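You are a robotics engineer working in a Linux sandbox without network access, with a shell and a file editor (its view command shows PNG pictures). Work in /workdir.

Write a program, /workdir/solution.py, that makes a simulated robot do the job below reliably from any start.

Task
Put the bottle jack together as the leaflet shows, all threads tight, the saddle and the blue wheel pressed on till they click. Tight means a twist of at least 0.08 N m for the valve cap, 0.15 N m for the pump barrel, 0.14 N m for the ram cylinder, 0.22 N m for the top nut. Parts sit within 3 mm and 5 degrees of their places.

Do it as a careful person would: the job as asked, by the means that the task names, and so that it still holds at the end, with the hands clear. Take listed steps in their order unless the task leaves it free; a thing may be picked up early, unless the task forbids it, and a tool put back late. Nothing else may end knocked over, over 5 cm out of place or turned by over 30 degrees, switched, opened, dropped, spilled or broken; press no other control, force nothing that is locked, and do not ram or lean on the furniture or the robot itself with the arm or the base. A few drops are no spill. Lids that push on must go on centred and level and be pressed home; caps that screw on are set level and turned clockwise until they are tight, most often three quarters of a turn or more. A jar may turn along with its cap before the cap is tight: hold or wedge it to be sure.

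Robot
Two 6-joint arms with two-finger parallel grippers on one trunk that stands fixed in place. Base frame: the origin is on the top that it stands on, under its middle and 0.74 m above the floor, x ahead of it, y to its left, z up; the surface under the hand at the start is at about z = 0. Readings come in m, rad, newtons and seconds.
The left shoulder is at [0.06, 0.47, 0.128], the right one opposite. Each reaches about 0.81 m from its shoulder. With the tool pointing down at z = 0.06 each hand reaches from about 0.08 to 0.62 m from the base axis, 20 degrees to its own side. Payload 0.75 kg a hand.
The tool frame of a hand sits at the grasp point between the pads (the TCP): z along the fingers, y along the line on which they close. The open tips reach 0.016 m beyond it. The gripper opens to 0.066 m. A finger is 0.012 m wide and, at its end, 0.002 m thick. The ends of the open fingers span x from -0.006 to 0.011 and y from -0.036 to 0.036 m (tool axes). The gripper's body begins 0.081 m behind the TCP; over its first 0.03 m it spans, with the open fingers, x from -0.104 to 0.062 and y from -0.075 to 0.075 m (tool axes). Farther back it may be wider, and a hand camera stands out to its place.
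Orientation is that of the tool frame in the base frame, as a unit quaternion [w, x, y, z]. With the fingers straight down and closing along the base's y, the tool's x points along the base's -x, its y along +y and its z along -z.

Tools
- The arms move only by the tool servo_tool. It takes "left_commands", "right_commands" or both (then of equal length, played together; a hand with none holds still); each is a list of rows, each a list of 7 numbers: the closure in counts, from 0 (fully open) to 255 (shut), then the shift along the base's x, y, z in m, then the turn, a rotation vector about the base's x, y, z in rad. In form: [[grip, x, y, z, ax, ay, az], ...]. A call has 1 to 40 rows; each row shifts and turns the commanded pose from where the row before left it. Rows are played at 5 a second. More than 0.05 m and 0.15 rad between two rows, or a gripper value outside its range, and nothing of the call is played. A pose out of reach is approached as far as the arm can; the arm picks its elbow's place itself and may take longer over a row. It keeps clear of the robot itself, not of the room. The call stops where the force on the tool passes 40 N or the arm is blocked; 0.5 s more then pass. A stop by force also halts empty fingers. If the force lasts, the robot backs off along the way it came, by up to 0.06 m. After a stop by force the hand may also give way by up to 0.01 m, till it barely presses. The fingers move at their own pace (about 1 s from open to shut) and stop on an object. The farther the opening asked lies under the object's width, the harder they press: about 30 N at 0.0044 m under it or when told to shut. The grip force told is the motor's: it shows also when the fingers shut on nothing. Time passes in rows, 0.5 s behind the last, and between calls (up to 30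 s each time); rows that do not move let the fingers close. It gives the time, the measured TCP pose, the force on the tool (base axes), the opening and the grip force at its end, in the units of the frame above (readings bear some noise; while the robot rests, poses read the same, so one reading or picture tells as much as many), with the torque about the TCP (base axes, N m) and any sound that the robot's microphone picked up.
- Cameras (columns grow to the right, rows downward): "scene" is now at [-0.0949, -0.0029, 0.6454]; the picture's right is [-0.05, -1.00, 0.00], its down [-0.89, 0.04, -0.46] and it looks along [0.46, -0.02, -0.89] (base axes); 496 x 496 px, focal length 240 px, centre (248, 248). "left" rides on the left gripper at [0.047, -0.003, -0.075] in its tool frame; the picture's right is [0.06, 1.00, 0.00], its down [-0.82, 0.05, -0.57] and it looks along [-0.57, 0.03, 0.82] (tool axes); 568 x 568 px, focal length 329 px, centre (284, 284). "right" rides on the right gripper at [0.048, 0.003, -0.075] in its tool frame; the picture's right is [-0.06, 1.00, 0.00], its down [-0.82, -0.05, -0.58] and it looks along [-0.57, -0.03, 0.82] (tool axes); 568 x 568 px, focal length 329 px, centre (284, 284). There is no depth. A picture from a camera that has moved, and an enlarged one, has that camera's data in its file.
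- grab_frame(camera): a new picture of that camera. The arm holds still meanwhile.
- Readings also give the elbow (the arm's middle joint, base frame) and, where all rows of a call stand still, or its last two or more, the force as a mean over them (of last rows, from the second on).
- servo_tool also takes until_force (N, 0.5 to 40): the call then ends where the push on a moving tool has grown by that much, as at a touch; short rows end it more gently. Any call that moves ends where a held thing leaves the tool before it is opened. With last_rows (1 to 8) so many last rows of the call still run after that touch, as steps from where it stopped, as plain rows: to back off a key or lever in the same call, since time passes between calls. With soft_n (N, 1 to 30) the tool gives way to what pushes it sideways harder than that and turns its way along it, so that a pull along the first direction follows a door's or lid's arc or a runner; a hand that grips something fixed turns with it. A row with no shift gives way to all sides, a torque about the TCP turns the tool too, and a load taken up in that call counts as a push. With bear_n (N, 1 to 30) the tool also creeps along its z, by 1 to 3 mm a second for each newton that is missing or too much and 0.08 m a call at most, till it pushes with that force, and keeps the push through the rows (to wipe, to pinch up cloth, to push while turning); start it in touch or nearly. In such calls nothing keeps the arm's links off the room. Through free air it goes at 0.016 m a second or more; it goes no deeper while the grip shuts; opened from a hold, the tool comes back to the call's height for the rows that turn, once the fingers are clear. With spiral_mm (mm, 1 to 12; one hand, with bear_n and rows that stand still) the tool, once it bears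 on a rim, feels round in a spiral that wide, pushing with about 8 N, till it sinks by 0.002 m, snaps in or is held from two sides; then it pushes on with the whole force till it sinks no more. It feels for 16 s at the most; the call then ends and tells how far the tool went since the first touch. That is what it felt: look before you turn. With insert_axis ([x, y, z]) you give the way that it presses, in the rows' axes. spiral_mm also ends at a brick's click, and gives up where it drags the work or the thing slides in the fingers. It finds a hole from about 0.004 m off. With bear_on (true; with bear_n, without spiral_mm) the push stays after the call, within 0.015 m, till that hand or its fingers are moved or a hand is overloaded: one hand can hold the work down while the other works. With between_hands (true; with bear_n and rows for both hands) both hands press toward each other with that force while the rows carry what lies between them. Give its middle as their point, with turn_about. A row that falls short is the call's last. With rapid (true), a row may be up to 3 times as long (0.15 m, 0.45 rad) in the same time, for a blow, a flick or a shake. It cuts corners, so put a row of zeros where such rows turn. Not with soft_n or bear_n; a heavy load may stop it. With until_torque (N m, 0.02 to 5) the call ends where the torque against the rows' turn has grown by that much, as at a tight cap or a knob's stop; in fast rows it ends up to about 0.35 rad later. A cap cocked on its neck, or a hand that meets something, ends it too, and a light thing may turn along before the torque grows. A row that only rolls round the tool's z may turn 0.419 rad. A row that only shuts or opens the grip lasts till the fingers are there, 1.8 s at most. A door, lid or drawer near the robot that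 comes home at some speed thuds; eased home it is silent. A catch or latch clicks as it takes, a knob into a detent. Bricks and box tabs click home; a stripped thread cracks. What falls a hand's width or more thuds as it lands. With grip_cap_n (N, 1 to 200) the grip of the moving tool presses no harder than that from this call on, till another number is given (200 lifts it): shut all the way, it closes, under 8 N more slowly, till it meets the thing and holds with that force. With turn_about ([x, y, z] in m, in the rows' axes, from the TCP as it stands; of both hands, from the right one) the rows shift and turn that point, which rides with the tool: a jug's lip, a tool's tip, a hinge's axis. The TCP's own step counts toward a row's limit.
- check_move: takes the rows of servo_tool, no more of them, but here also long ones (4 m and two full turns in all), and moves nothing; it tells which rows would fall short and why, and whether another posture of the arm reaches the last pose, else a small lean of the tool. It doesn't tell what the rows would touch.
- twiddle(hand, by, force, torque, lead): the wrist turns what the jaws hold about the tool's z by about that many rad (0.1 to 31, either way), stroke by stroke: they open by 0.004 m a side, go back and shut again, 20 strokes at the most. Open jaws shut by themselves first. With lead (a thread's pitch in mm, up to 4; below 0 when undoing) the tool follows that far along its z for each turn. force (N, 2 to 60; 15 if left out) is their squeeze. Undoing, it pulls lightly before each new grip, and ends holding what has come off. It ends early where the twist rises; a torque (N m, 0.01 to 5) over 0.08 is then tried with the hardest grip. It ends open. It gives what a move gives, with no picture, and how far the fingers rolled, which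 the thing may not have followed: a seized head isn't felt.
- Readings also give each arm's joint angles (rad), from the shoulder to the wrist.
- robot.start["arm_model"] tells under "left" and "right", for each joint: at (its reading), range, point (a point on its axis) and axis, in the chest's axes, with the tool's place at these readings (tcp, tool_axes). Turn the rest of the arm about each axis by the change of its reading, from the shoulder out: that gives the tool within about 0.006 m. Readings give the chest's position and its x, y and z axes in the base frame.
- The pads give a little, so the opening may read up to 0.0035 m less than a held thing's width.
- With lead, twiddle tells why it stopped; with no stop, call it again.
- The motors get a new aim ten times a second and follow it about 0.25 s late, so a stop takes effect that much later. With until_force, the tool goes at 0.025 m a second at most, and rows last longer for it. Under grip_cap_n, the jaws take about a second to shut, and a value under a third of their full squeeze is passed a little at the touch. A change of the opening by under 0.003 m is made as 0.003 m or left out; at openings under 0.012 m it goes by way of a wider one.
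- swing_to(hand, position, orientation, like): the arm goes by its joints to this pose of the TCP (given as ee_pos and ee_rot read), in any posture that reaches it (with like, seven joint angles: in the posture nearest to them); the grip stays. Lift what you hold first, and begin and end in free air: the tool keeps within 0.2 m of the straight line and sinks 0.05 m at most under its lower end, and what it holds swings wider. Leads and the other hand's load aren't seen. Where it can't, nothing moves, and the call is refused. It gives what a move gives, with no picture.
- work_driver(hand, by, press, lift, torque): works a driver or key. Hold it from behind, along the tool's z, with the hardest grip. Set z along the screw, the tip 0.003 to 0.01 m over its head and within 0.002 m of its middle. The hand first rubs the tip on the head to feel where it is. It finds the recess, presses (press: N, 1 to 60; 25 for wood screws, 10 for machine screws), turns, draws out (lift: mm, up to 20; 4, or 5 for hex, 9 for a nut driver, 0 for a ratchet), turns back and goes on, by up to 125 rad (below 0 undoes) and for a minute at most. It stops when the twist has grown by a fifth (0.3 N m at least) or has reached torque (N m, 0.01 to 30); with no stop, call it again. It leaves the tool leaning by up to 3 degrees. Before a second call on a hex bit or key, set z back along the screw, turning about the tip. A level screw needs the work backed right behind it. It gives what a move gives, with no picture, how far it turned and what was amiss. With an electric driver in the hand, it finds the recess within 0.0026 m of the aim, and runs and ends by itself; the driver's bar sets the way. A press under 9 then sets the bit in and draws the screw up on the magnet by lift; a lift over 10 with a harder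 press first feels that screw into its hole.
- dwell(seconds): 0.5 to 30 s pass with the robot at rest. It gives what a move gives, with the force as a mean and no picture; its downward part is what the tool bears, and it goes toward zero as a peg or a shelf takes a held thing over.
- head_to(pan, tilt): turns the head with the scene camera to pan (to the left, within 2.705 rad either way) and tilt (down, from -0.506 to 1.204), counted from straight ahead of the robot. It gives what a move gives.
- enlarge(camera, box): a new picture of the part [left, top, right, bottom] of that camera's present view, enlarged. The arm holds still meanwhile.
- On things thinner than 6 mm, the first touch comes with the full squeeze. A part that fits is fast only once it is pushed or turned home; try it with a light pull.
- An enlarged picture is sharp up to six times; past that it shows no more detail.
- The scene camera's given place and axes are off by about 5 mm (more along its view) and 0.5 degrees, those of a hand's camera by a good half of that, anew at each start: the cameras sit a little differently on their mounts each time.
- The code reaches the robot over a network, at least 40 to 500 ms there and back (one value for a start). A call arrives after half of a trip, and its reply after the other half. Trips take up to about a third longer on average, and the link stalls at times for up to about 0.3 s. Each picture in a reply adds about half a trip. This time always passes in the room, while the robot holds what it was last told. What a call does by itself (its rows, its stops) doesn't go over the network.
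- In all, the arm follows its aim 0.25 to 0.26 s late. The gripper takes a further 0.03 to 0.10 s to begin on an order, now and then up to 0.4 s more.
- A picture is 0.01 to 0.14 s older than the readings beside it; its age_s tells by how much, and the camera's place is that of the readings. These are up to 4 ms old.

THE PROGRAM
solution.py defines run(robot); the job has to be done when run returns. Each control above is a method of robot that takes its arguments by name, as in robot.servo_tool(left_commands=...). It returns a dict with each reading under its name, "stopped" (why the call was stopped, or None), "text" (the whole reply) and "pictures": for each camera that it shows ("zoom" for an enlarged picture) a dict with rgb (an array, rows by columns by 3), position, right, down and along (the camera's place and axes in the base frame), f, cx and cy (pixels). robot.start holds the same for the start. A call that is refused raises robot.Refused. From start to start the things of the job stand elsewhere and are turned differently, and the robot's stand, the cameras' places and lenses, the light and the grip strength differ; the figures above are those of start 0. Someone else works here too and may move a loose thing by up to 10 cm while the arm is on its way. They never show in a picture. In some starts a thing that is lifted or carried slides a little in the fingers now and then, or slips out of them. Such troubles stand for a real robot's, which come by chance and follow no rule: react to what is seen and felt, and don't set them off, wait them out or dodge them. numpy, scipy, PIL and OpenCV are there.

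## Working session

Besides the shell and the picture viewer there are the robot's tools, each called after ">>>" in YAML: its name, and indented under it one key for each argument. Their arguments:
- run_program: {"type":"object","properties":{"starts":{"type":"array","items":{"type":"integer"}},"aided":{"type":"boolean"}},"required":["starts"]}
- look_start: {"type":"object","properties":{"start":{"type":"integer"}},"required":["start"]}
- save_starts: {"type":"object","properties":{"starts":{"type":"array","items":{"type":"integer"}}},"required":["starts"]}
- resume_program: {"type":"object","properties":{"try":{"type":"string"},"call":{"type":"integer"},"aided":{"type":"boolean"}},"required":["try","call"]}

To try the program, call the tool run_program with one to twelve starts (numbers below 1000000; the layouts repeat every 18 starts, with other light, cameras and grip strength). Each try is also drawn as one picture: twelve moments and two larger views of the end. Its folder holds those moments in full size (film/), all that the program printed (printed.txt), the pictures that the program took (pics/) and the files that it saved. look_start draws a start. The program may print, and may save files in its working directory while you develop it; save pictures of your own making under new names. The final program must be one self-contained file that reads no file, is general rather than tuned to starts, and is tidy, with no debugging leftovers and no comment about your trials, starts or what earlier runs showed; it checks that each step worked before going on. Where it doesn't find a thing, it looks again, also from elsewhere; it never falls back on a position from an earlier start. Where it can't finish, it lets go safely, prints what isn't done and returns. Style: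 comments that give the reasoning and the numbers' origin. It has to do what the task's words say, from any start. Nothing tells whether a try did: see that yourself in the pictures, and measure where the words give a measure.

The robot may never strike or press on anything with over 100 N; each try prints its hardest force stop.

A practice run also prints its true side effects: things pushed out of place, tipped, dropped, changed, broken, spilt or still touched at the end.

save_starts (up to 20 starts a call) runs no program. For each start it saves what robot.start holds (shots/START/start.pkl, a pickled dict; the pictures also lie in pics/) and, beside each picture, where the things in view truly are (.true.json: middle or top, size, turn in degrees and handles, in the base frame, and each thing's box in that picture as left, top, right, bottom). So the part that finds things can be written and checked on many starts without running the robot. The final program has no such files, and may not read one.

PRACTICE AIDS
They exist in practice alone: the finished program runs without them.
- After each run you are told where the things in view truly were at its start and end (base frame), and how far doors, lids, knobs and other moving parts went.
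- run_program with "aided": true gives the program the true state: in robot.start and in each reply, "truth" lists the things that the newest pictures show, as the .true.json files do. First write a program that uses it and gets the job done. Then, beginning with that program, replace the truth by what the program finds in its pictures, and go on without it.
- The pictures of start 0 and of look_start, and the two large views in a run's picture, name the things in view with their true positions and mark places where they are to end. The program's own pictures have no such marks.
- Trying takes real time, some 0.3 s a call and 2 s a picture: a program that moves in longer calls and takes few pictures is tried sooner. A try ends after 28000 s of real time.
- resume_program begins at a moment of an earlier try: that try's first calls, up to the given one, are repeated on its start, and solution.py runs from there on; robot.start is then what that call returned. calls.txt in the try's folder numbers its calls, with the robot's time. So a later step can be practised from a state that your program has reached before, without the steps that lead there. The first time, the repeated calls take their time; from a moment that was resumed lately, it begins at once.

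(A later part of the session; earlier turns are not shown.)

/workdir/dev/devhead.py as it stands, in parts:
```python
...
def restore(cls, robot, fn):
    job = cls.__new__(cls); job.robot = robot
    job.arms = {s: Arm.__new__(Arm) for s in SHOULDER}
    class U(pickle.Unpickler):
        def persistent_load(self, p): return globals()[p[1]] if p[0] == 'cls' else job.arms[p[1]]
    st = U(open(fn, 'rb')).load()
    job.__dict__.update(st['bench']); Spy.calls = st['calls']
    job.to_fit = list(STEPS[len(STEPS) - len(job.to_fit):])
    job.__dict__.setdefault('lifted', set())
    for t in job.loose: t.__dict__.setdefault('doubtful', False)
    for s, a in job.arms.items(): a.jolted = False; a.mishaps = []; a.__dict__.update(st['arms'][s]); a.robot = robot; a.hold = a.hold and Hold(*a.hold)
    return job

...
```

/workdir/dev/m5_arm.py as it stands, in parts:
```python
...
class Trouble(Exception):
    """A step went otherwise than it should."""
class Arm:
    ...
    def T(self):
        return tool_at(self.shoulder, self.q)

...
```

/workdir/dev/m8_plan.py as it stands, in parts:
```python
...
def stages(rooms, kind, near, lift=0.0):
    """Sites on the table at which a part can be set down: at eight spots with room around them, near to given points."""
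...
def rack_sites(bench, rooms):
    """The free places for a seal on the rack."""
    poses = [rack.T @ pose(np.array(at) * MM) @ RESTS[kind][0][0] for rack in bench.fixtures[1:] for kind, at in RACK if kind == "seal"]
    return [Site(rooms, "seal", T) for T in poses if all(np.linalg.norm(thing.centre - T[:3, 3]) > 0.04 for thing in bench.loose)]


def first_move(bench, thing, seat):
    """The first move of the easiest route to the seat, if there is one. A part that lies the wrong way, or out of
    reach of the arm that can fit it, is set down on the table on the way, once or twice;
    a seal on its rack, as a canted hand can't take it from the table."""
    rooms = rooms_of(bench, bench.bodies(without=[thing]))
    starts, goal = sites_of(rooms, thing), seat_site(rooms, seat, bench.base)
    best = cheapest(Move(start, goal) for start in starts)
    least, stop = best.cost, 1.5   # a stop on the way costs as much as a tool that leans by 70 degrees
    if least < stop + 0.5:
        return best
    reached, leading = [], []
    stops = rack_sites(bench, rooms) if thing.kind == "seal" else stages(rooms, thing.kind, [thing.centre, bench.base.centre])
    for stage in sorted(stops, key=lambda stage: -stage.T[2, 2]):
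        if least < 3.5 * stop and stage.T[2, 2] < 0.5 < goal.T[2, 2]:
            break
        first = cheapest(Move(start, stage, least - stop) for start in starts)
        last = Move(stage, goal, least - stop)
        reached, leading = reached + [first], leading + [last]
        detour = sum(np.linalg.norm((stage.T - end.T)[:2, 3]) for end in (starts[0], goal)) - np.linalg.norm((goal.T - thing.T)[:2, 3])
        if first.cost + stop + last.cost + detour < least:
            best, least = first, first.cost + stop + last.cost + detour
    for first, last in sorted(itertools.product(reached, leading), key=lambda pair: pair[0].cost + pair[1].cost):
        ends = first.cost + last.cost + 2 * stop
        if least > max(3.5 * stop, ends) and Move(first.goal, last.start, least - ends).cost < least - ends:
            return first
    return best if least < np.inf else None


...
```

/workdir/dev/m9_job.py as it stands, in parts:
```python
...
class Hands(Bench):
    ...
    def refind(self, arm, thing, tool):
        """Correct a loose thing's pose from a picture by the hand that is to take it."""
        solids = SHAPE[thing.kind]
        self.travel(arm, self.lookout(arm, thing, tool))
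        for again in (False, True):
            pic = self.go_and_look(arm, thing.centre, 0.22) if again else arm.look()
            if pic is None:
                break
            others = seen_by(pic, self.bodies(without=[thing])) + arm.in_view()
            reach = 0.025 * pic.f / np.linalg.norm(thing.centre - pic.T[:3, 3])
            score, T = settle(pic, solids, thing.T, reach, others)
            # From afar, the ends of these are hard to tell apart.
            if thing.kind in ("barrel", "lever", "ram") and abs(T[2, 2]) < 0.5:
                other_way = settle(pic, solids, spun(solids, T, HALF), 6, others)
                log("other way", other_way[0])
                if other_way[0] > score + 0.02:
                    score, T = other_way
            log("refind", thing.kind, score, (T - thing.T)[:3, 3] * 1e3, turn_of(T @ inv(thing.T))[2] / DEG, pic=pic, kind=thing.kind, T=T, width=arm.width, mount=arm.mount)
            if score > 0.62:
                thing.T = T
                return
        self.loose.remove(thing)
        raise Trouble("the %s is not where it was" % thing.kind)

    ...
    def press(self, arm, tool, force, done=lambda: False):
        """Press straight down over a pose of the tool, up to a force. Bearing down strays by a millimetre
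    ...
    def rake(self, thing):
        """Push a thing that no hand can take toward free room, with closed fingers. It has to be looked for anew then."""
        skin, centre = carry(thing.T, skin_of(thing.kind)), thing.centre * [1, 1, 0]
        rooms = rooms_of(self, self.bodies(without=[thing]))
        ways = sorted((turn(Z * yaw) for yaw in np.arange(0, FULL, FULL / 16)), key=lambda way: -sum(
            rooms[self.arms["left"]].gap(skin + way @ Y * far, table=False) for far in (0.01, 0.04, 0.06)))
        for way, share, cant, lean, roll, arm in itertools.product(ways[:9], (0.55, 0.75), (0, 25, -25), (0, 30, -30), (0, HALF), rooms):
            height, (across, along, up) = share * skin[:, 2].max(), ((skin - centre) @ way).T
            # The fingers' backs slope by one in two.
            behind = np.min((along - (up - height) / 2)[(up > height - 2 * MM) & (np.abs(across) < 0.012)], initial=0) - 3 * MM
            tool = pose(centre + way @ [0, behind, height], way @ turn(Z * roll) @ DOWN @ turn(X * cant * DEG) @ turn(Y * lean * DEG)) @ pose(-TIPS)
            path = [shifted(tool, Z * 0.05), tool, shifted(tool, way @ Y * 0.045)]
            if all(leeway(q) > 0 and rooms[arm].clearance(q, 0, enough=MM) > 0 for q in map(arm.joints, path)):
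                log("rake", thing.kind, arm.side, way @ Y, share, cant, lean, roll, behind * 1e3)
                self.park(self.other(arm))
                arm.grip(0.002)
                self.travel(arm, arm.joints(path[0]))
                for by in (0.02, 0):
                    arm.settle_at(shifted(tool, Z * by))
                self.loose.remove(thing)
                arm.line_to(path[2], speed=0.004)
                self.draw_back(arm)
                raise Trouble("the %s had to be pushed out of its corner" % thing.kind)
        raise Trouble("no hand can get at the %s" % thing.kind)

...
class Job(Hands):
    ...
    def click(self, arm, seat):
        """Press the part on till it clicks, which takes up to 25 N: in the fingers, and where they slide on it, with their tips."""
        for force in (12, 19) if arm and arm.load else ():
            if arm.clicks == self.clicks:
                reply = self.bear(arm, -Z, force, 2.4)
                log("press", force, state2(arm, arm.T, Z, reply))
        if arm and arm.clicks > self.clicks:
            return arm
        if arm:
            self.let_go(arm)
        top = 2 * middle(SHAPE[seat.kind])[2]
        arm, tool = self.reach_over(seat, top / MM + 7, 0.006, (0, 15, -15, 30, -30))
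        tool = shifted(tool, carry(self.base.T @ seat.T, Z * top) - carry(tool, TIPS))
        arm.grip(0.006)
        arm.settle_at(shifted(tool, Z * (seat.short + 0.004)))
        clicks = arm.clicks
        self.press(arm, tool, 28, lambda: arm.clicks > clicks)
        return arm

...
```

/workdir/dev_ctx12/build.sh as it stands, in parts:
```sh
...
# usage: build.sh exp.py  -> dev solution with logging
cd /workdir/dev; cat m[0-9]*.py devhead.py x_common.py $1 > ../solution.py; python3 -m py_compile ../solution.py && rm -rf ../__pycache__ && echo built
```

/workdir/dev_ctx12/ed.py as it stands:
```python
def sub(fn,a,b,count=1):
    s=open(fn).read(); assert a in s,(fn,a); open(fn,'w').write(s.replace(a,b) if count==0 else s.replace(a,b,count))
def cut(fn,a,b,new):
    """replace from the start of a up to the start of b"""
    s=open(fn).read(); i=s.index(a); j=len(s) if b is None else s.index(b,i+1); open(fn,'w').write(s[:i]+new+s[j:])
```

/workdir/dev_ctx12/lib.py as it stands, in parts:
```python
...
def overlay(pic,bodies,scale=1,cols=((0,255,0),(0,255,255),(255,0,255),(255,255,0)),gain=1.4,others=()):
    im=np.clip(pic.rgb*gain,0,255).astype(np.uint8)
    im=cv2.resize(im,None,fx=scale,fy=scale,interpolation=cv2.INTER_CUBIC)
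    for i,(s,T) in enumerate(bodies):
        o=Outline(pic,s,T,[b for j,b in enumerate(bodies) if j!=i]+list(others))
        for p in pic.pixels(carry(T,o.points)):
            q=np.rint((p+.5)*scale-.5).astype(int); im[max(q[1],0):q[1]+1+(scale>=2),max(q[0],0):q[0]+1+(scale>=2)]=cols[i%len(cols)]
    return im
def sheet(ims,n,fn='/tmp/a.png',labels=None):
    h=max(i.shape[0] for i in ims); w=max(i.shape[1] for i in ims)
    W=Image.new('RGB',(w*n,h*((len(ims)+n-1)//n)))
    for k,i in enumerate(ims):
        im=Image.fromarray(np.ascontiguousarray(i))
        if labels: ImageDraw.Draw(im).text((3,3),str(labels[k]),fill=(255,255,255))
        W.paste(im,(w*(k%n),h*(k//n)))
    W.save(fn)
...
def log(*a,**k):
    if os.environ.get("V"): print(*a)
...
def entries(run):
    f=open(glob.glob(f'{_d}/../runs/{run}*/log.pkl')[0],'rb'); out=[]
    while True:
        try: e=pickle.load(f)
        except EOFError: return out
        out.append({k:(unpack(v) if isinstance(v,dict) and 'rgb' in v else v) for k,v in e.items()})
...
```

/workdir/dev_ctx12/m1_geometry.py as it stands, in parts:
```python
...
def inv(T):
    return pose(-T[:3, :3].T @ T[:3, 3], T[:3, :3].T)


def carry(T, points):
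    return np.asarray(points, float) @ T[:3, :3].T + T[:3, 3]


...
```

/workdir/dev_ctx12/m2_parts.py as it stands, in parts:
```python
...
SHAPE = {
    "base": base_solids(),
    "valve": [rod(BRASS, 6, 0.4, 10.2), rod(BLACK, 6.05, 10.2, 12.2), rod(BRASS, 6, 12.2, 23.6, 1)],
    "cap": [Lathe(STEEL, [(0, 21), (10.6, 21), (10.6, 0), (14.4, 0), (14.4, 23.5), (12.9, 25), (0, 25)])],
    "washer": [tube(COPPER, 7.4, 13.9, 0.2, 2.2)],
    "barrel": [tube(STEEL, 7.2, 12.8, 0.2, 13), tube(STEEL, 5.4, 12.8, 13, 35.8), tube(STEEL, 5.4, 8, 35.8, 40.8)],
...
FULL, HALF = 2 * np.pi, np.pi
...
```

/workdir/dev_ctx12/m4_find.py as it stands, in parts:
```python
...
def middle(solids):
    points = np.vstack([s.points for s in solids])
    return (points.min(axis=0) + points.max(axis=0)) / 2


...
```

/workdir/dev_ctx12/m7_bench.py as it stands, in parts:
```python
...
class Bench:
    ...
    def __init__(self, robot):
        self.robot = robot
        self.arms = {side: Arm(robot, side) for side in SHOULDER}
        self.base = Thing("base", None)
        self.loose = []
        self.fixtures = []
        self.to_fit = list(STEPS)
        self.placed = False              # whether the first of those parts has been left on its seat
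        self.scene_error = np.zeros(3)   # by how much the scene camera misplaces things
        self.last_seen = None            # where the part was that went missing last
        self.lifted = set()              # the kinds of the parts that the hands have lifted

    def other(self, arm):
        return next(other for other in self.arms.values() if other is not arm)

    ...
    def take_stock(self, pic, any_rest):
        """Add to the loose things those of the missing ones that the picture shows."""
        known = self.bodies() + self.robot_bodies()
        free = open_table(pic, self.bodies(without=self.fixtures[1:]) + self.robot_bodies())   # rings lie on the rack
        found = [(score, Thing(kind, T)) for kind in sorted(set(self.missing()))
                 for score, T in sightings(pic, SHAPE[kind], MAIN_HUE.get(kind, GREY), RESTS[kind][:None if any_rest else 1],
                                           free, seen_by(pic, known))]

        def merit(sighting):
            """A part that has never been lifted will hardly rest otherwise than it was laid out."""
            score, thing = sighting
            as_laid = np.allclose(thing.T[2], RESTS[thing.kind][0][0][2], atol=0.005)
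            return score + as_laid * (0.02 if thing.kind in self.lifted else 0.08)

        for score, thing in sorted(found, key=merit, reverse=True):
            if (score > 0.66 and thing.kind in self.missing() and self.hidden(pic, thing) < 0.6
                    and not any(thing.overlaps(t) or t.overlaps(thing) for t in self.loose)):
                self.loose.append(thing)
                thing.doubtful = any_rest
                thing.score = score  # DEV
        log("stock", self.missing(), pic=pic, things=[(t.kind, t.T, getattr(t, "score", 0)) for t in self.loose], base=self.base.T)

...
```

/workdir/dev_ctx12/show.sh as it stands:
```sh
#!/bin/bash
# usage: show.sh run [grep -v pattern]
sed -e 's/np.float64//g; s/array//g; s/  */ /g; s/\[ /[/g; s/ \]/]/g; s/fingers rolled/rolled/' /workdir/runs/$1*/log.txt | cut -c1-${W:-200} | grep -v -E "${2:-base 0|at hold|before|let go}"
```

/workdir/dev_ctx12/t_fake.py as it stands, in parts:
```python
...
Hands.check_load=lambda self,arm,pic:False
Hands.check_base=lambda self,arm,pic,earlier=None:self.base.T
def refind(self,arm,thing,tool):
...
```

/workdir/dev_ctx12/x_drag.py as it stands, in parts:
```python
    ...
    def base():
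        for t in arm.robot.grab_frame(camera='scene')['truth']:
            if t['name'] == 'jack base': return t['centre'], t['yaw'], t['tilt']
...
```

```bash
cd /workdir/dev; export OMP_NUM_THREADS=1; cat > /tmp/t.py <<'E'
from ed import *
f='m8_plan.py'
sub(f,'''    stops = rack_sites(bench, rooms) if thing.kind == "seal" else stages(rooms, thing.kind, [thing.centre, bench.base.centre])
''','''    stops = rack_sites(bench, rooms) * (thing.kind == "seal") + stages(rooms, thing.kind, [thing.centre, bench.base.centre])
''')
sub(f,'''once or twice;
    a seal on its rack, as a canted hand can't take it from the table."""''','''once or twice;
    a seal also on its rack, as a canted hand can't take it from the table."""''')
sub('m9_job.py','''        for way, share, cant, lean, roll, arm in itertools.product(ways[:9], (0.55, 0.75), (0, 25, -25), (0, 30, -30), (0, HALF), rooms):''',
'''        shares = (0.8, 0.55) if thing.T[2, 2] < -0.5 else (0.55, 0.75)   # what stands on its head is pushed over
        for way, share, cant, lean, roll, arm in itertools.product(ways[:9], shares, (0, 25, -25), (0, 30, -30), (0, HALF), rooms):''')
E
python3 - < /tmp/t.py; python3 t_rests.py 044_start76 seal 4; for s in 94 93 98; do echo == $s; W=150 ./show.sh 045_start$s "advance|bear|travel|saved|^\S+ base|trim|press|stroke" | grep -E -B4 -A5 "TROUBLE the (ram|tank)|close on the ram" | head -42; done
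```

```text
seal 1 ['r0/0 l0/0 l38/38 ', 'r0/0 l0/0 l38/38 ', 'r0/0 l0/0 l38/38 ', 'l0/0 l38/38 '] 140s
== 94
[502] seated cylinder 0.706 0.706 [-0.03 -0.06 -0.6] 0.229
[502] plan ram 1.650 left tilts [30, 30] to [330.07 36.06 18.] cam [-0.75 -0.43] hold Hold(station=126, lean=-0.5235987755982988, aside=0, cant=0)
[505] refind ram 0.414 [23.75 -4.1 -0.] -0.001
[508] refind ram 0.042 [-41.39 28.17 0.] 0.000
[508] TROUBLE the ram is not where it was
[517] refresh True []
[517] stock []
[520] measure base 0.662 [0.06 0.35 -0.22 -0.09 -0.07 -0.08]
[524] stock ['ram']
[524] plan ram 0.358 right tilts [0, 0] to [273. -150. 11.] cam [0. -1.] hold Hold(station=80, lean=1.5707963267948966, aside=0, cant=0)
[527] other way 0.374
[527] refind ram 0.373 [-1.77 23.17 0.] 0.008
[530] other way 0.384
[530] refind ram 0.411 [-8.08 -2.35 0.] 2.274
[530] TROUBLE the ram is not where it was
[539] refresh True []
[539] stock []
[542] measure base 0.646 [0.02 0.31 -0.31 0.03 -0.05 -0.02]
[546] stock ['ram']
[546] plan ram 0.352 right tilts [0, 0] to [273. -150. 11.] cam [0. -1.] hold Hold(station=80, lean=1.5707963267948966, aside=0, cant=0)
[549] other way 0.394
[549] refind ram 0.375 [-6.19 -11.86 0.] 2.147
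[552] other way 0.371
[552] refind ram 0.396 [-7.49 25.71 0.] 2.157
[552] TROUBLE the ram is not where it was
[561] refresh True []
[561] stock ['ram']
[564] measure base 0.656 [-0.09 -0.18 -0.15 0.03 -0.03 -0.02]
[567] seated ram 0.226 0.226 [0. -0.04 -1.08] 0.467
[570] seated ram 0.333 0.333 [-0.02 0.05 -0.29] 0.529
== 93
[539] plan ram 0.563 right tilts [30, 30] to [125. -25. 0.] cam [0.87 -0.01] hold Hold(station=126, lean=-0.5235987755982988, aside=0, cant=0)
[543] refind ram 0.623 [-20.01 5.81 0.] -0.000
[551] at hold [0.5 -0.14 -0.28 -0.92 3.13 -0.37]
[552] gripped 0.000 [-0.14 -0.1 -0.07 -0.12 -0.65 -0.77]
[552] TROUBLE the fingers did not close on the ram
[553] let go [489.75 -142.83 135.8] [0.4 0.35 -0.21]
[565] refresh True []
[565] stock []
[568] measure base 0.667 [-0.03 0.46 -0.08 -0.07 0.03 -0.13]
[572] stock ['ram']
== 98
[358] seated ram 0.632 0.632 [-0.02 0. -0.38] 0.089
[358] plan tank 0.201 left tilts [15, 15] to [208.24 195.26 23.] cam [-0.93 -0.25] hold Hold(station=72, lean=-0.2617993877991494, aside=0, cant=0)
[361] refind tank 0.063 [23.83 13.02 0.] -0.000
[364] refind tank 0.068 [17.3 -27.96 0.] -0.000
[364] TROUBLE the tank is not where it was
[373] refresh True ['pin']
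[373] stock []
[376] measure base 0.642 [0.36 -0.6 -0.34 0.19 0.04 0.19]
[380] stock []
[380] plan tank 0.595 left tilts [30, 30] to [208.06 194.51 23.] cam [-0.75 0.43] hold Hold(station=72, lean=-0.5235987755982988, aside=0, cant=0)
```

```bash
cd /workdir/dev; export OMP_NUM_THREADS=1; cat > /tmp/t.py <<'E'
from lib import *
ims=[];labs=[]
for run,cs,kind in (('045_start94',(505,508,524,527),'ram'),('045_start93',(543,572),'ram'),('045_start98',(361,364),'tank')):
    for e in entries(run):
        if e['call'] in cs and 'pic' in e and (e['text'].startswith('refind') or e['text'].startswith('stock')):
            pic=e['pic']
            Ts=[e['T']] if 'T' in e else [T for k,T,s in e['things'] if k==kind]
            ims.append(cv2.resize(overlay(pic,[(SHAPE[kind],inv(pic.T)@T) for T in Ts]),(400,400))); labs.append('%s %d %s'%(run[-2:],e['call'],e['text'][:20]))
            print(run,e['call'],[(T[:3,3]*1e3).round() for T in Ts],[(t['name'],(np.array(t['centre'])*1e3).round(),t['tilt']) for t in e['truth'] if kind in t['name']])
sheet(ims,4,labels=labs)
for run in ('045_start94','045_start93','045_start98'):
    for e in entries(run):
        if e['text'].startswith('stock') and e['call']<120: print(run,e['call'],e['text'],[(k,(T[:3,3]*1e3).round(),round(s,2)) for k,T,s in e['things'] if k in('ram','tank')],[(t['name'],(np.array(t['centre'])*1e3).round()) for t in e['truth'] if 'ram' in t['name'] or 'tank' in t['name']])
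E
python3 - < /tmp/t.py
```

```text
045_start94 505 [array([215., 170.,  -0.])] [('jack ram', array([ 574., -246.,   73.]), 0), ('ram cylinder', array([334.,  38.,  76.]), 0)]
045_start94 508 [array([149., 202.,   0.])] [('jack ram', array([ 574., -246.,   73.]), 0)]
045_start94 524 [] [('jack ram', array([ 574., -246.,   73.]), 0), ('ram cylinder', array([334.,  38.,  76.]), 0)]
045_start94 527 [array([ -65., -231.,   11.])] [('jack ram', array([ 574., -246.,   73.]), 0), ('ram cylinder', array([334.,  38.,  76.]), 0)]
045_start93 543 [array([ 492., -141.,    0.])] [('jack ram', array([ 520., -152.,   73.]), 0)]
045_start93 572 [] [('jack ram', array([ 520., -152.,   73.]), 0)]
045_start98 361 [array([388.,  30.,   0.])] [('tank seal', array([428., 389.,  19.]), 0), ('tank seal', array([211., 193.,  21.]), 0), ('oil tank', array([331., -44.,  45.]), 0)]
045_start98 364 [array([381., -11.,   0.])] [('tank seal', array([428., 389.,  19.]), 0), ('tank seal', array([211., 193.,  21.]), 0), ('oil tank', array([331., -44.,  45.]), 0)]
045_start94 11 stock [] [('tank', array([328., 378.,   0.]), np.float64(0.85)), ('ram', array([187., 173.,   0.]), np.float64(0.68))] [('tank seal', array([446., 324.,  19.])), ('tank seal', array([449., 244.,  19.])), ('jack ram', array([ 574., -246.,   73.])), ('oil tank', array([335., 387.,  45.])), ('ram cylinder', array([104., 283.,  15.]))]
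045_start93 11 stock [] [('ram', array([ 503., -148.,    0.]), np.float64(0.87)), ('tank', array([344., 468.,   0.]), np.float64(0.86))] [('tank seal', array([461., 458.,  19.])), ('tank seal', array([452., 378.,  19.])), ('jack ram', array([ 520., -152.,   73.])), ('oil tank', array([351., 475.,  45.]))]
045_start98 11 stock [] [('tank', array([367.,  20.,   0.]), np.float64(0.89)), ('ram', array([339., -95.,   0.]), np.float64(0.88))] [('tank seal', array([428., 388.,  19.])), ('tank seal', array([428., 308.,  19.])), ('jack ram', array([346., -99.,  73.])), ('oil tank', array([373.,  18.,  45.])), ('ram cylinder', array([539., 385.,  15.]))]
```

View /tmp/a.png

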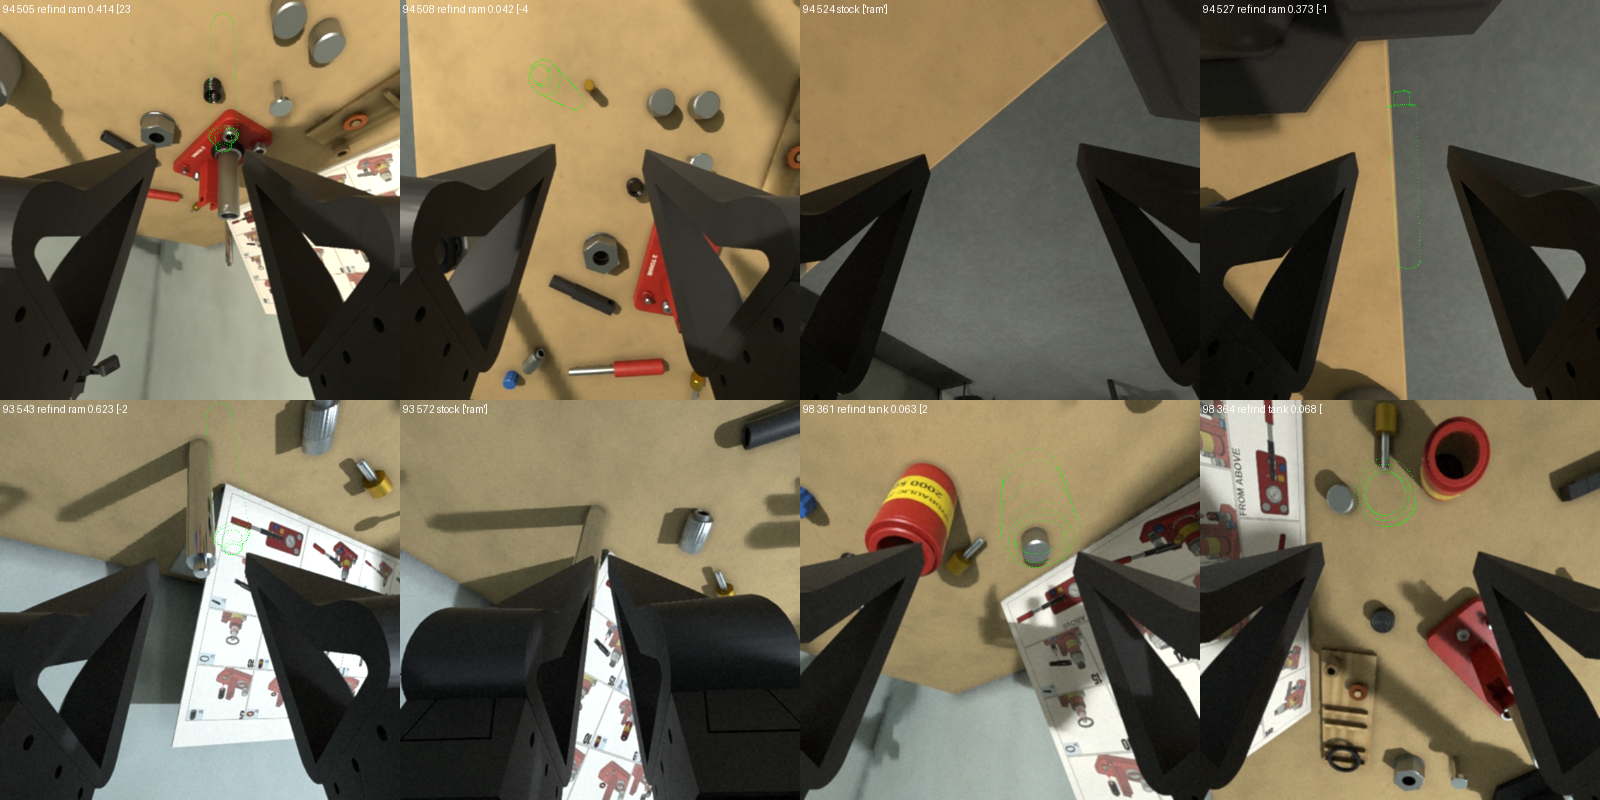

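```bash
cd /workdir/dev; export OMP_NUM_THREADS=1; cat m4_find.py | sed -n 1,229p
```

```text
# ---------------------------------------------------------------- finding things by colour

GREY, MIRROR, HIDDEN = STEEL, 9, 10   # what a pixel is to look like, beside the stuffs above
MAIN_HUE = {"base": RED, "tank": RED, "handle": RED, "valve": BRASS, "pin": BRASS, "washer": COPPER,
            "wheel": BLUE}


def hues(pic):
    """Each pixel's class by its hue against the table's. Shadows shift the two logarithms by under
    0.1; grey things lie 0.3 toward blue, brass 0.5 from it, and red paint 0.8 toward red. Shadows
    leave the table half of its brightness, so what has but a fifth is a black part."""
    if pic.hues is None:
        rgb = cv2.GaussianBlur(pic.rgb, (0, 0), 0.8) + 6
        red, blue = np.log(rgb[..., 0] / rgb[..., 1]), np.log(rgb[..., 2] / rgb[..., 1])
        r, b, lit = red[::3, ::3], blue[::3, ::3], rgb[::3, ::3, 1] > 35
        tan = lit & (r > -0.05) & (r < 0.45) & (b < -0.12) & (b > -0.85) & (r - b > 0.22)
        if tan.sum() > 200:
            red, blue = red - np.median(r[tan]), blue - np.median(b[tan])
            pic.level = np.median(pic.rgb[::3, ::3, 1][tan])
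        label = np.full(red.shape, TABLE, np.uint8)
        label[(blue - 0.5 * red > 0.17) | (pic.rgb[..., 1] < 0.2 * pic.level)] = GREY
        label[blue < -0.3] = BRASS
        label[(red > 0.25) & (blue < 0.05 - 0.15 * red) & (red > -0.8 * blue)] = COPPER
        label[(red > 0.4) & (blue >= 0.05 - 0.15 * red)] = RED
        label[(red > 0.05) & (blue > 0.27)] = RED   # paint with a sheen on it
        label[blue - red > 1.0] = BLUE
        pic.hues = label
    return pic.hues


def looks(pic, stuff, rays, normal):
    """The class that a surface shows. Bright steel shows the grey room only where it mirrors
    something above the horizon; elsewhere it takes on the colour of what lies around it."""
    rising = (rays - 2 * np.sum(rays * normal, axis=1)[:, None] * normal) @ pic.T[2, :3] > 0.1
    look = np.where(np.isin(stuff, (BLACK, PAPER, FINGER)), GREY, stuff)
    return np.where((stuff == STEEL) & ~rising, MIRROR, look)


class Stencil:
    """The classes that a body should show, on every step-th pixel of a box around it."""

    def __init__(self, pic, solids, T, others=()):
        seen = carry(T, np.vstack([s.points[::3] for s in solids]))
        at = pic.pixels(seen)
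        self.step = max(1, int(np.sqrt(np.prod(np.ptp(at, axis=0))) / 28))
        rim = max(2, int(3 * MM * pic.f / seen[:, 2].mean() / self.step))
        self.corner = np.maximum(at.min(axis=0) // self.step - rim - 1, -40).astype(int)
        end = np.minimum(at.max(axis=0) // self.step + rim + 2, pic.size // self.step + 40).astype(int)
        end = np.maximum(end, self.corner + 1)
        grid = np.stack(np.meshgrid(*map(np.arange, self.corner, end)), axis=-1) * self.step
        rays = pic.rays(grid.reshape(-1, 2))
        _, owner, stuff, normal = cast([(solids, T), *others], rays)
        self.look = np.where(owner > 0, HIDDEN, looks(pic, stuff, rays, normal)).reshape(grid.shape[:2])
        self.body = (owner == 0).reshape(grid.shape[:2])
        grown = cv2.dilate(self.body.astype(np.uint8), np.ones((2 * rim + 1,) * 2, np.uint8)) > 0
        self.rim = grown & (owner < 0).reshape(grid.shape[:2])

    def brightness(self, pic):
        """How bright the body's grey faces are against the table."""
        rows, columns = np.nonzero(self.body & (self.look == GREY))
        pixels = (np.c_[columns, rows] + self.corner) * self.step
        return np.median(pic.colours(pixels[None])[..., 1]) / pic.level if len(rows) else 0

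    def scores(self, label, reach):
        """For each shift within reach steps: the share of the body that shows its colour, less the
        share of its surroundings that shows one of its colours too."""
        small = label[::self.step, ::self.step]
        pad = reach + 42
        small = cv2.copyMakeBorder(small, pad, pad, pad, pad, cv2.BORDER_CONSTANT, value=HIDDEN)
        (x, y), (h, w) = self.corner + pad - reach, self.look.shape
        window = small[y:y + h + 2 * reach, x:x + w + 2 * reach]
        sure = self.body & (self.look != MIRROR) & (self.look != TABLE)
        total = np.zeros((2 * reach + 1,) * 2, np.float32)
        if sure.sum() < 8 or window.shape != (h + 2 * reach, w + 2 * reach):
            return total

        def part(shows, mask):
            return cv2.matchTemplate(shows.astype(np.float32), mask.astype(np.float32), cv2.TM_CCORR)

        # What lies outside the picture counts neither way, as long as half of the body is inside.
        cut = np.any(window == HIDDEN)
        body, rim = (np.maximum(part(window != HIDDEN, mask), mask.sum() / 2 + 1) if cut else mask.sum() + 1
                     for mask in (sure, self.rim))
        for hue in np.unique(self.look[sure]):
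            share = np.mean(self.look[sure] == hue)
            shows = (window == hue) | ((window == COPPER) & (hue == RED))   # red that mirrors the table
            total += part(shows, sure & (self.look == hue)) / body - min(1, 3 * share) * part(shows, self.rim) / rim
        return total


def on_plane(pic, pixel, height):
    """The place at that height which a pixel shows."""
    ray = pic.rays(pixel) @ pic.T[:3, :3].T
    return pic.T[:3, 3] + ray * (height - pic.T[2, 3]) / np.minimum(ray[..., 2:], -0.05)


def middle(solids):
    points = np.vstack([s.points for s in solids])
    return (points.min(axis=0) + points.max(axis=0)) / 2


def best_shift(pic, solids, T, reach, others=()):
    """The pixel, within reach of where the middle of a body is expected, at which its colours are
    best shown, and the score there. T is in the camera's axes."""
    stencil = Stencil(pic, solids, T, others)
    steps = int(reach / stencil.step) + 1
    scores = stencil.scores(hues(pic), steps)
    row, column = np.unravel_index(scores.argmax(), scores.shape)
    return scores[row, column], pic.pixels(carry(T, middle(solids))) + (np.array([column, row]) - steps) * stencil.step


def match(pic, solids, T, reach, others=()):
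    """Slide a body over the table, by up to reach pixels, to where its colours are. Gives the
    score and the pose; T is in the base frame."""
    score, pixel = best_shift(pic, solids, inv(pic.T) @ T, reach, others)
    centre = carry(T, middle(solids))
    return score, shifted(T, on_plane(pic, pixel, centre[2]) - centre)


def spun(solids, T, angle):
    """The pose of a body that is turned on the spot."""
    centre = carry(T, middle(solids))
    return pose(centre, Z * angle) @ pose(-centre) @ T


def settle(pic, solids, T, reach, others=()):
    """Fit a body that rests on the table to the picture, within reach pixels: first by its colours, as gleams
    and shadows have edges too. Gives a score of up to 1, and the pose, in which it rests as it did."""
    # A tall body's top shifts by more pixels than its middle does, so the first match may overshoot.
    for reach in (reach, 0.4 * reach, 0.15 * reach)[:3 if reach > 8 else 1]:
        score, T = match(pic, solids, T, reach, others)
    half = np.abs(carry(pose(rot=T[:3, :3]), np.vstack([s.points for s in solids]) - middle(solids))[:, :2]).max()
    for step in (0.003 / half, -0.003 / half, 0.0015 / half, -0.0015 / half) if abs(T[2, 2]) < 0.5 or half > 0.04 else ():
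        for _ in range(5):
            trial = match(pic, solids, spun(solids, T, step), 4, others)
            if trial[0] <= score:
                break
            score, T = trial
    centre = carry(T, middle(solids))
    frame, found = pose(centre), inv(pic.T) @ T
    for reach in (max(6, 2.5 * MM * pic.f / np.linalg.norm(centre - pic.T[:3, 3])), 4):
        found, share, _ = fit(pic, solids, found, [3 * MM, 3 * MM, 0.3 * MM, 0.002, 0.002, 0.1], others, reach,
                              inv(pic.T) @ T, inv(T) @ frame)
    colour = Stencil(pic, solids, found, others).scores(hues(pic), 0)[0, 0]
    moved = pic.T @ found @ inv(T) @ frame
    level = pose([*moved[:2, 3], centre[2]], Z * yaw_of(moved)) @ inv(frame) @ T
    return (colour + min(share / 0.75, 1)) / 2, level


def patches(pic, hue, free):
    """The patches of one class where free allows, as (middle pixel, half size in pixels, area in m^2)."""
    mask = cv2.morphologyEx(((hues(pic) == hue) & free).astype(np.uint8), cv2.MORPH_OPEN, np.ones((2, 2)))
    mask = cv2.morphologyEx(mask, cv2.MORPH_CLOSE, np.ones((5, 5)))
    _, _, stats, centres = cv2.connectedComponentsWithStats(mask)
    found = []
    for (x, y, w, h, area), centre in zip(stats[1:], centres[1:]):
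        scale = np.linalg.norm(on_plane(pic, centre, 0.015) - pic.T[:3, 3]) / pic.f
        if area * scale ** 2 > 50 * MM ** 2:
            found.append((centre, max(w, h) / 2, area * scale ** 2))
    return found


def sightings(pic, solids, hue, rests, free, others=()):
    """Where in the picture a body could be that shows mostly that hue, as a list of (score, pose)."""
    marked = [s for s in solids if s.stuff == hue] or solids
    found = []
    for pixel, half, area in patches(pic, hue, free):
        for rest, period in rests:
            centre = carry(rest, middle(marked))
            if hue == GREY and rest[2, 2] > 0.9:
                centre[2] = carry(rest, 2 * middle(solids) * Z)[2]
            length = np.ptp(carry(rest, np.vstack([s.points for s in solids]))[:, :2], axis=0).max()
            trials = []
            for yaw in np.arange(0, period, max(6 * DEG, min(20 * DEG, 0.018 / length))) if period else [0]:
                T = pose(on_plane(pic, pixel, centre[2]), Z * yaw) @ pose(-centre) @ rest
                if not trials:
                    shown = Stencil(pic, solids, inv(pic.T) @ T)
                    scale = np.linalg.norm(carry(T, middle(marked)) - pic.T[:3, 3]) / pic.f * shown.step
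                    if area < 0.3 * np.sum(shown.look == hue) * scale ** 2:
                        break
                trials.append(match(pic, solids, T, half + 4))
            trials.sort(key=lambda trial: -trial[0])
            kept = []
            for score, T in trials:
                if score > max(0.35, trials[0][0] - 0.15) and all(np.linalg.norm(turn_of(inv(T) @ K)) > 0.5 for K in kept):
                    kept.append(T)
            for T in kept[:3]:
                score, T = settle(pic, solids, T, 4, others)
                # Black parts have a third of the table's brightness at most, steel ones over a half.
                if hue == GREY and (Stencil(pic, solids, inv(pic.T) @ T).brightness(pic) < 0.44) != (solids[0].stuff == BLACK):
                    score -= 0.25
                found.append((score, T))
    return sorted(found, key=lambda sighting: -sighting[0])


def find_leaflet(pic):
    """The leaflet's foot is a straight notch in the table as seen from above: paper behind it,
    table before it and beside its ends."""
    cell = 4 * MM
    xs, ys = np.arange(0.25, 0.8, cell), np.arange(-0.6, 0.6, cell)
    grid = np.stack([*np.meshgrid(xs, ys, indexing="ij"), np.zeros((len(xs), len(ys)))], axis=-1)
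    notch = np.zeros((20, 131), np.float32)
    notch[:5, 13:-13], notch[5:10, 13:-13] = 1 / 525, -1 / 525
    notch[10:, :13] = notch[10:, -13:] = 1 / 260
    notch[10:, 13:26] = notch[10:, -26:-13] = -1 / 260
    best = (-np.inf, None)
    for yaw in np.arange(-15, 15.1, 1) * DEG:
        at = pic.pixels(carry(inv(pic.T) @ pose(rot=Z * yaw), grid)).astype(np.float32)
        table = cv2.remap((hues(pic) == TABLE).astype(np.float32), at[..., 0], at[..., 1], cv2.INTER_LINEAR)
        scores = cv2.matchTemplate(table, notch, cv2.TM_CCORR) / 2
        i, j = np.unravel_index(scores.argmax(), scores.shape)
        if scores[i, j] > best[0]:
            best = scores[i, j], pose(rot=Z * yaw) @ pose((xs[i + 5] - cell / 2, ys[j + 65], 0))
    return best[1]


def open_table(pic, bodies=()):
    """The pixels that show the table and are not covered by one of the bodies."""
    step = 4
    grid = np.stack(np.meshgrid(*(np.arange(0, n + step, step) for n in pic.size)), axis=-1)
    x, y, _ = np.moveaxis(on_plane(pic, grid, 0), -1, 0)
    free = (x > -0.1) & (x < 0.8) & (np.abs(y) < 0.64)
    owner = cast([(solids, inv(pic.T) @ T) for solids, T in bodies], pic.rays(grid[free]))[1]
    free[free] = owner < 0
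    free = cv2.erode(free.astype(np.uint8), np.ones((3, 3)), borderValue=1)
    free = np.kron(free, np.ones((step, step), np.uint8))[2:pic.size[1] + 2, 2:pic.size[0] + 2] > 0
    return free & (cv2.erode(pic.rgb.max(axis=2), np.ones((7, 7))) > 0)   # a mosaic has empty corners
```

```bash
cd /workdir/dev; export OMP_NUM_THREADS=1; cat > /tmp/t.py <<'E'
from lib import *
import collections
NAME={'ram':'jack ram','cylinder':'ram cylinder'}
sc=collections.defaultdict(list); ramfix=[]
for d in sorted(glob.glob('/workdir/runs/04[3-9]_start*')):
    try: f=open(d+'/log.pkl','rb')
    except: continue
    first=True
    while True:
        try: e=pickle.load(f)
        except EOFError: break
        if e['text'].startswith('stock') and first:
            first=False
            if 'stock []' not in e['text']: print(d[-12:],e['text'])
            for k,T,s in e['things']:
                c=carry(T,middle(SHAPE[k]))
                tr=[np.linalg.norm((np.array(t['centre'])-c)[:2]) for t in e['truth'] if (t['name']==NAME[k] if k in NAME else k in t['name'].split()[-1])]
                if tr and min(tr)>0.025: print(d[-12:],'WRONG',k,'%.2f'%s,round(min(tr)*1e3))
                elif tr: sc[k].append(s)
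        if e['text'].startswith('refind ram'):
            t=[t for t in e['truth'] if t['name']=='jack ram']
            if t: ramfix.append((d[-7:],round(float(e['text'].split()[2]),2),round(np.linalg.norm((np.array(t[0]['centre'])-carry(e['T'],middle(SHAPE['ram'])))[:2])*1e3)))
print({k:np.percentile(v,[0,5,50]).round(2).tolist() for k,v in sc.items()})
print(sorted(ramfix,key=lambda r:r[1]))
E
python3 - < /tmp/t.py
```

```text
/043_start58 stock ['ram']
/043_start60 WRONG valve 0.92 173
/043_start63 WRONG valve 0.91 392
/043_start67 WRONG valve 0.92 367
/044_start75 WRONG valve 0.92 298
/044_start76 stock ['ram']
/044_start76 WRONG valve 0.91 383
/044_start77 WRONG valve 0.92 497
/044_start79 stock ['spring']
/044_start79 WRONG valve 0.87 260
/044_start80 WRONG valve 0.89 80
/044_start84 stock ['spring']
/044_start85 WRONG valve 0.91 374
/044_start87 WRONG valve 0.91 230
/044_start88 WRONG valve 0.91 488
045_start102 stock ['spring']
045_start103 WRONG valve 0.92 368
045_start104 WRONG valve 0.89 362
/045_start91 WRONG valve 0.90 181
/045_start94 WRONG valve 0.91 387
/045_start94 WRONG ram 0.68 570
/045_start95 WRONG valve 0.91 503
/045_start97 stock ['spring']
047_start103 WRONG valve 0.91 368
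/047_start97 stock ['spring']
048_start103 WRONG valve 0.91 368
/048_start91 WRONG valve 0.90 181
/048_start95 WRONG valve 0.92 503
/048_start97 stock ['spring']
049_start103 WRONG valve 0.92 368
/049_start91 WRONG valve 0.90 181
/049_start94 stock ['cylinder']
/049_start94 WRONG valve 0.90 387
/049_start94 WRONG ram 0.66 569
/049_start95 WRONG valve 0.92 503
/049_start97 stock ['spring']
{'valve': [0.85, 0.88, 0.9], 'barrel': [0.85, 0.87, 0.94], 'cap': [0.66, 0.85, 0.94], 'lever': [0.85, 0.86, 0.92], 'pin': [0.73, 0.76, 0.86], 'washer': [0.84, 0.85, 0.89], 'tank': [0.84, 0.86, 0.9], 'plunger': [0.86, 0.89, 0.93], 'handle': [0.72, 0.77, 0.94], 'ram': [0.82, 0.84, 0.88], 'spring': [0.68, 0.71, 0.82], 'seal': [0.68, 0.81, 0.84], 'cylinder': [0.79, 0.84, 0.91], 'nut': [0.96, 0.97, 0.98]}
[('start94', 0.04, 617), ('start94', 0.37, 642), ('start94', 0.38, 641), ('start94', 0.4, 642), ('start94', 0.41, 550), ('start94', 0.41, 648), ('start58', 0.55, 35), ('start76', 0.58, 17), ('start94', 0.6, 47), ('start93', 0.62, 30), ('start93', 0.65, 8), ('start58', 0.67, 6), ('tart103', 0.79, 1), ('start55', 0.8, 3), ('start60', 0.81, 4), ('tart101', 0.81, 3), ('start80', 0.82, 3), ('tart100', 0.82, 4), ('start63', 0.83, 7), ('start75', 0.83, 7), ('start86', 0.83, 7), ('tart102', 0.84, 5), ('start62', 0.85, 2), ('start62', 0.85, 4), ('start73', 0.85, 2), ('start76', 0.85, 7), ('start83', 0.85, 3), ('start73', 0.86, 2), ('start84', 0.86, 4), ('start87', 0.86, 6), ('start87', 0.86, 5), ('start88', 0.86, 4), ('start98', 0.86, 2), ('start79', 0.87, 6), ('start79', 0.87, 7), ('tart106', 0.87, 3), ('start91', 0.87, 2), ('start95', 0.88, 4), ('start75', 0.89, 5), ('tart104', 0.89, 6), ('start98', 0.89, 3), ('start54', 0.9, 2), ('start80', 0.9, 4), ('start86', 0.9, 5), ('tart103', 0.9, 1), ('start70',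 0.91, 4), ('start83', 0.91, 3), ('tart100', 0.91, 5), ('tart104', 0.91, 3), ('start58', 0.92, 4), ('start94', 0.94, 6), ('tart106', 0.95, 4), ('start93', 0.95, 2), ('start60', 0.96, 2)]
```

```bash
cd /workdir/dev; export OMP_NUM_THREADS=1; cat > /tmp/t.py <<'E'
from ed import *
sub('m4_find.py','(x > -0.1) & (x < 0.8)','(x > -0.02) & (x < 0.8)')
f='m7_bench.py'
sub(f,'''        self.lifted = set() ''','''        self.refuted = []                # the things that were not there when a hand came for them
        self.lifted = set() ''')
sub(f,'''        for score, thing in sorted(found, key=merit, reverse=True):
            if (score > 0.66 and thing.kind''','''        def enough(thing):
            """The score that a sighting needs. The ram shows so little colour that much passes for it."""
            return 0.66 + 0.1 * (thing.kind == "ram") + 0.08 * sum(
                other.kind == thing.kind and np.linalg.norm(other.centre - thing.centre) < 0.04 for other in self.refuted)

        for score, thing in sorted(found, key=merit, reverse=True):
            if (score > enough(thing) and thing.kind''')
f='m9_job.py'
sub(f,'''            if score > 0.62:
                thing.T = T
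                return
        self.loose.remove(thing)
''','''            # From the side, the ram may be seen before the leaflet, which is as grey as it is.
            if score > (0.72 if thing.kind == "ram" and not again else 0.62):
                thing.T = T
                return
        self.loose.remove(thing)
        self.refuted.append(thing)
''')
sub(f,'''        self.press(arm, tool, 28, lambda: arm.clicks > clicks)
        return arm''','''        height = self.press(arm, tool, 32, lambda: arm.clicks > clicks)
        log("tips", height * 1e3, arm.clicks - clicks)
        # One that has clicked before stays silent, but then the tips get down to its seated height.
        if arm.clicks == clicks and height > 0.7 * seat.short:
            raise Trouble("the %s does not click" % seat.kind)
        return arm''')
sub('devhead.py',"    job.__dict__.setdefault('lifted', set())","    job.__dict__.setdefault('lifted', set()); job.__dict__.setdefault('refuted', [])")
sub('t_fake.py',"Hands.check_base=","Hands.check_seal=lambda self,arm,pic:bool(TW and TW.pop())\nTW=[0,1,0,1]\nCL=[0.3,0.8,0.8]\nHands.seal_in_hand=staticmethod(lambda arm,pic,held,tw,sl:(CL.pop() if CL else 0.3,held))\nHands.check_base=")
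E
python3 - < /tmp/t.py; sed -n '/__main__/,$p' t_fake.py; timeout 550 python3 t_fake.py 043_start54/state_0.pkl 2>&1 | tail -25; grep -h -E "^\S+ press (12|19)|reach over (wheel|saddle)" ../runs/044_*/log.txt | cut -c1-150 | head -30
```

```text
if __name__=='__main__':
    job,r=setup(sys.argv[1])
    while job.to_fit:
        seat=job.to_fit[0]; t=time.time(); n=r.n
        if seat.kind=='seal': LIES[:]=[pose((0.004,0.002,0)),pose((0,0,0.003))]; H[:]=[0.009]
        job.fit_part(seat); print(seat.kind,r.n-n,round(time.time()-t,1),flush=True)
    job.leave()
    job,r=setup(sys.argv[1])
    for kind in ('washer','seal','ram'):
        seat=next(s for s in STEPS if s.kind==kind)
        arm,tool=job.fetch(seat); job.set_down(arm); print('set down',kind,job.loose[-1].T[:3,3])
    arm,tool=job.fetch(STEPS[4]); job.set_down=lambda arm:(_ for _ in ()).throw(Trouble('x')); job.leave(); print('left',arm.load)
valve 23 1.1
cap 53 2.0
cap 53 1.7
washer 23 2.4
barrel 65 8.6
seal 90 8.2
cylinder 67 4.5
ram 24 1.2
tank 34 1.6
seal 87 9.7
nut 54 1.1
wheel 42 22.3
saddle 26 1.6
spring 23 2.7
plunger 26 2.1
lever 27 6.7
pin 39 7.7
handle 41 8.3
set down washer [0.36 0.11 0.02]
set down seal [0.37 0.17 0.02]
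set down ram [ 0.15 -0.1   0.  ]
left None
[1700] press 12 left 0.0 side [0. 0.] rot 0 F [ 2.3   4.07 12.81] w 23.7 
[1701] press 19 left 0.0 side [0. 0.] rot 0 F [ 0.4  -1.39 19.06] w 23.7 heard: snap
[1747] press 12 left 0.0 side [0. 0.] rot 0 F [ 0.36 -0.23 13.17] w 31.4 
[1748] press 19 left 0.0 side [0. 0.] rot 0 F [ 0.2  -1.15 16.65] w 30.2 
[1753] reach over saddle 0.180 right [0.26 0.97]
[2241] press 12 left 0.0 side [0. 0.] rot 0 F [-2.55 -4.98 13.55] w 23.7 
[2242] press 19 left 0.0 side [0. 0.] rot 0 F [-4.58 -9.16 19.72] w 23.7 
[2247] reach over wheel 0.178 right [ 0.25 -0.93]
[2315] press 12 left 0.0 side [0. 0.] rot 0 F [ 1.6  -4.27 12.24] w 30.9 
[2316] press 19 left 0.0 side [0. 0.] rot 0 F [ 0.1  -1.61 18.8 ] w 30.9 heard: snap
[1602] press 12 left 0.0 side [0. 0.] rot 0 F [-3.55 -5.15 13.42] w 23.7 
[1603] press 19 left 0.0 side [0. 0.] rot 0 F [ -6.74 -11.21  19.57] w 23.7 heard: snap
[1637] press 12 left 0.0 side [0. 0.] rot 0 F [ 2.8   6.14 10.62] w 31.4 
[1638] press 19 left 0.0 side [0. 0.] rot 0 F [-0.55 -0.52 17.52] w 31.4 heard: snap
[1455] press 12 left 0.0 side [0. 0.] rot 0 F [-1.84 -2.51 12.88] w 23.9 
[1456] press 19 left 0.0 side [0. 0.] rot 0 F [-3.39 -8.66 19.35] w 23.9 
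[1461] reach over wheel 0.194 right [ 0.25 -0.93]
[1536] press 12 left 0.0 side [0. 0.] rot 0 F [ 3.12 -2.61 12.74] w 30.7 
[1537] press 19 left 0.0 side [0. 0.] rot 0 F [ 2.63 -1.07 18.74] w 30.7 heard: snap
[1457] press 12 left 0.0 side [0. 0.] rot 0 F [-2.96  6.62 12.96] w 23.7 heard: snap
[1740] press 12 left 0.0 side [0. 0.] rot 0 F [-2.61  0.86 12.94] w 23.7 
[1741] press 19 left 0.0 side [0. 0.] rot 0 F [-5.21  3.41 19.27] w 23.5 heard: snap
[1782] press 12 left 0.0 side [0. 0.] rot 0 F [ 0.29 -0.1  11.17] w 31.1 
[1783] press 19 left 0.0 side [0. 0.] rot 0 F [-2.35 -5.68 17.42] w 30.9 
[1788] reach over saddle 0.177 left [0.71 0.71]
```

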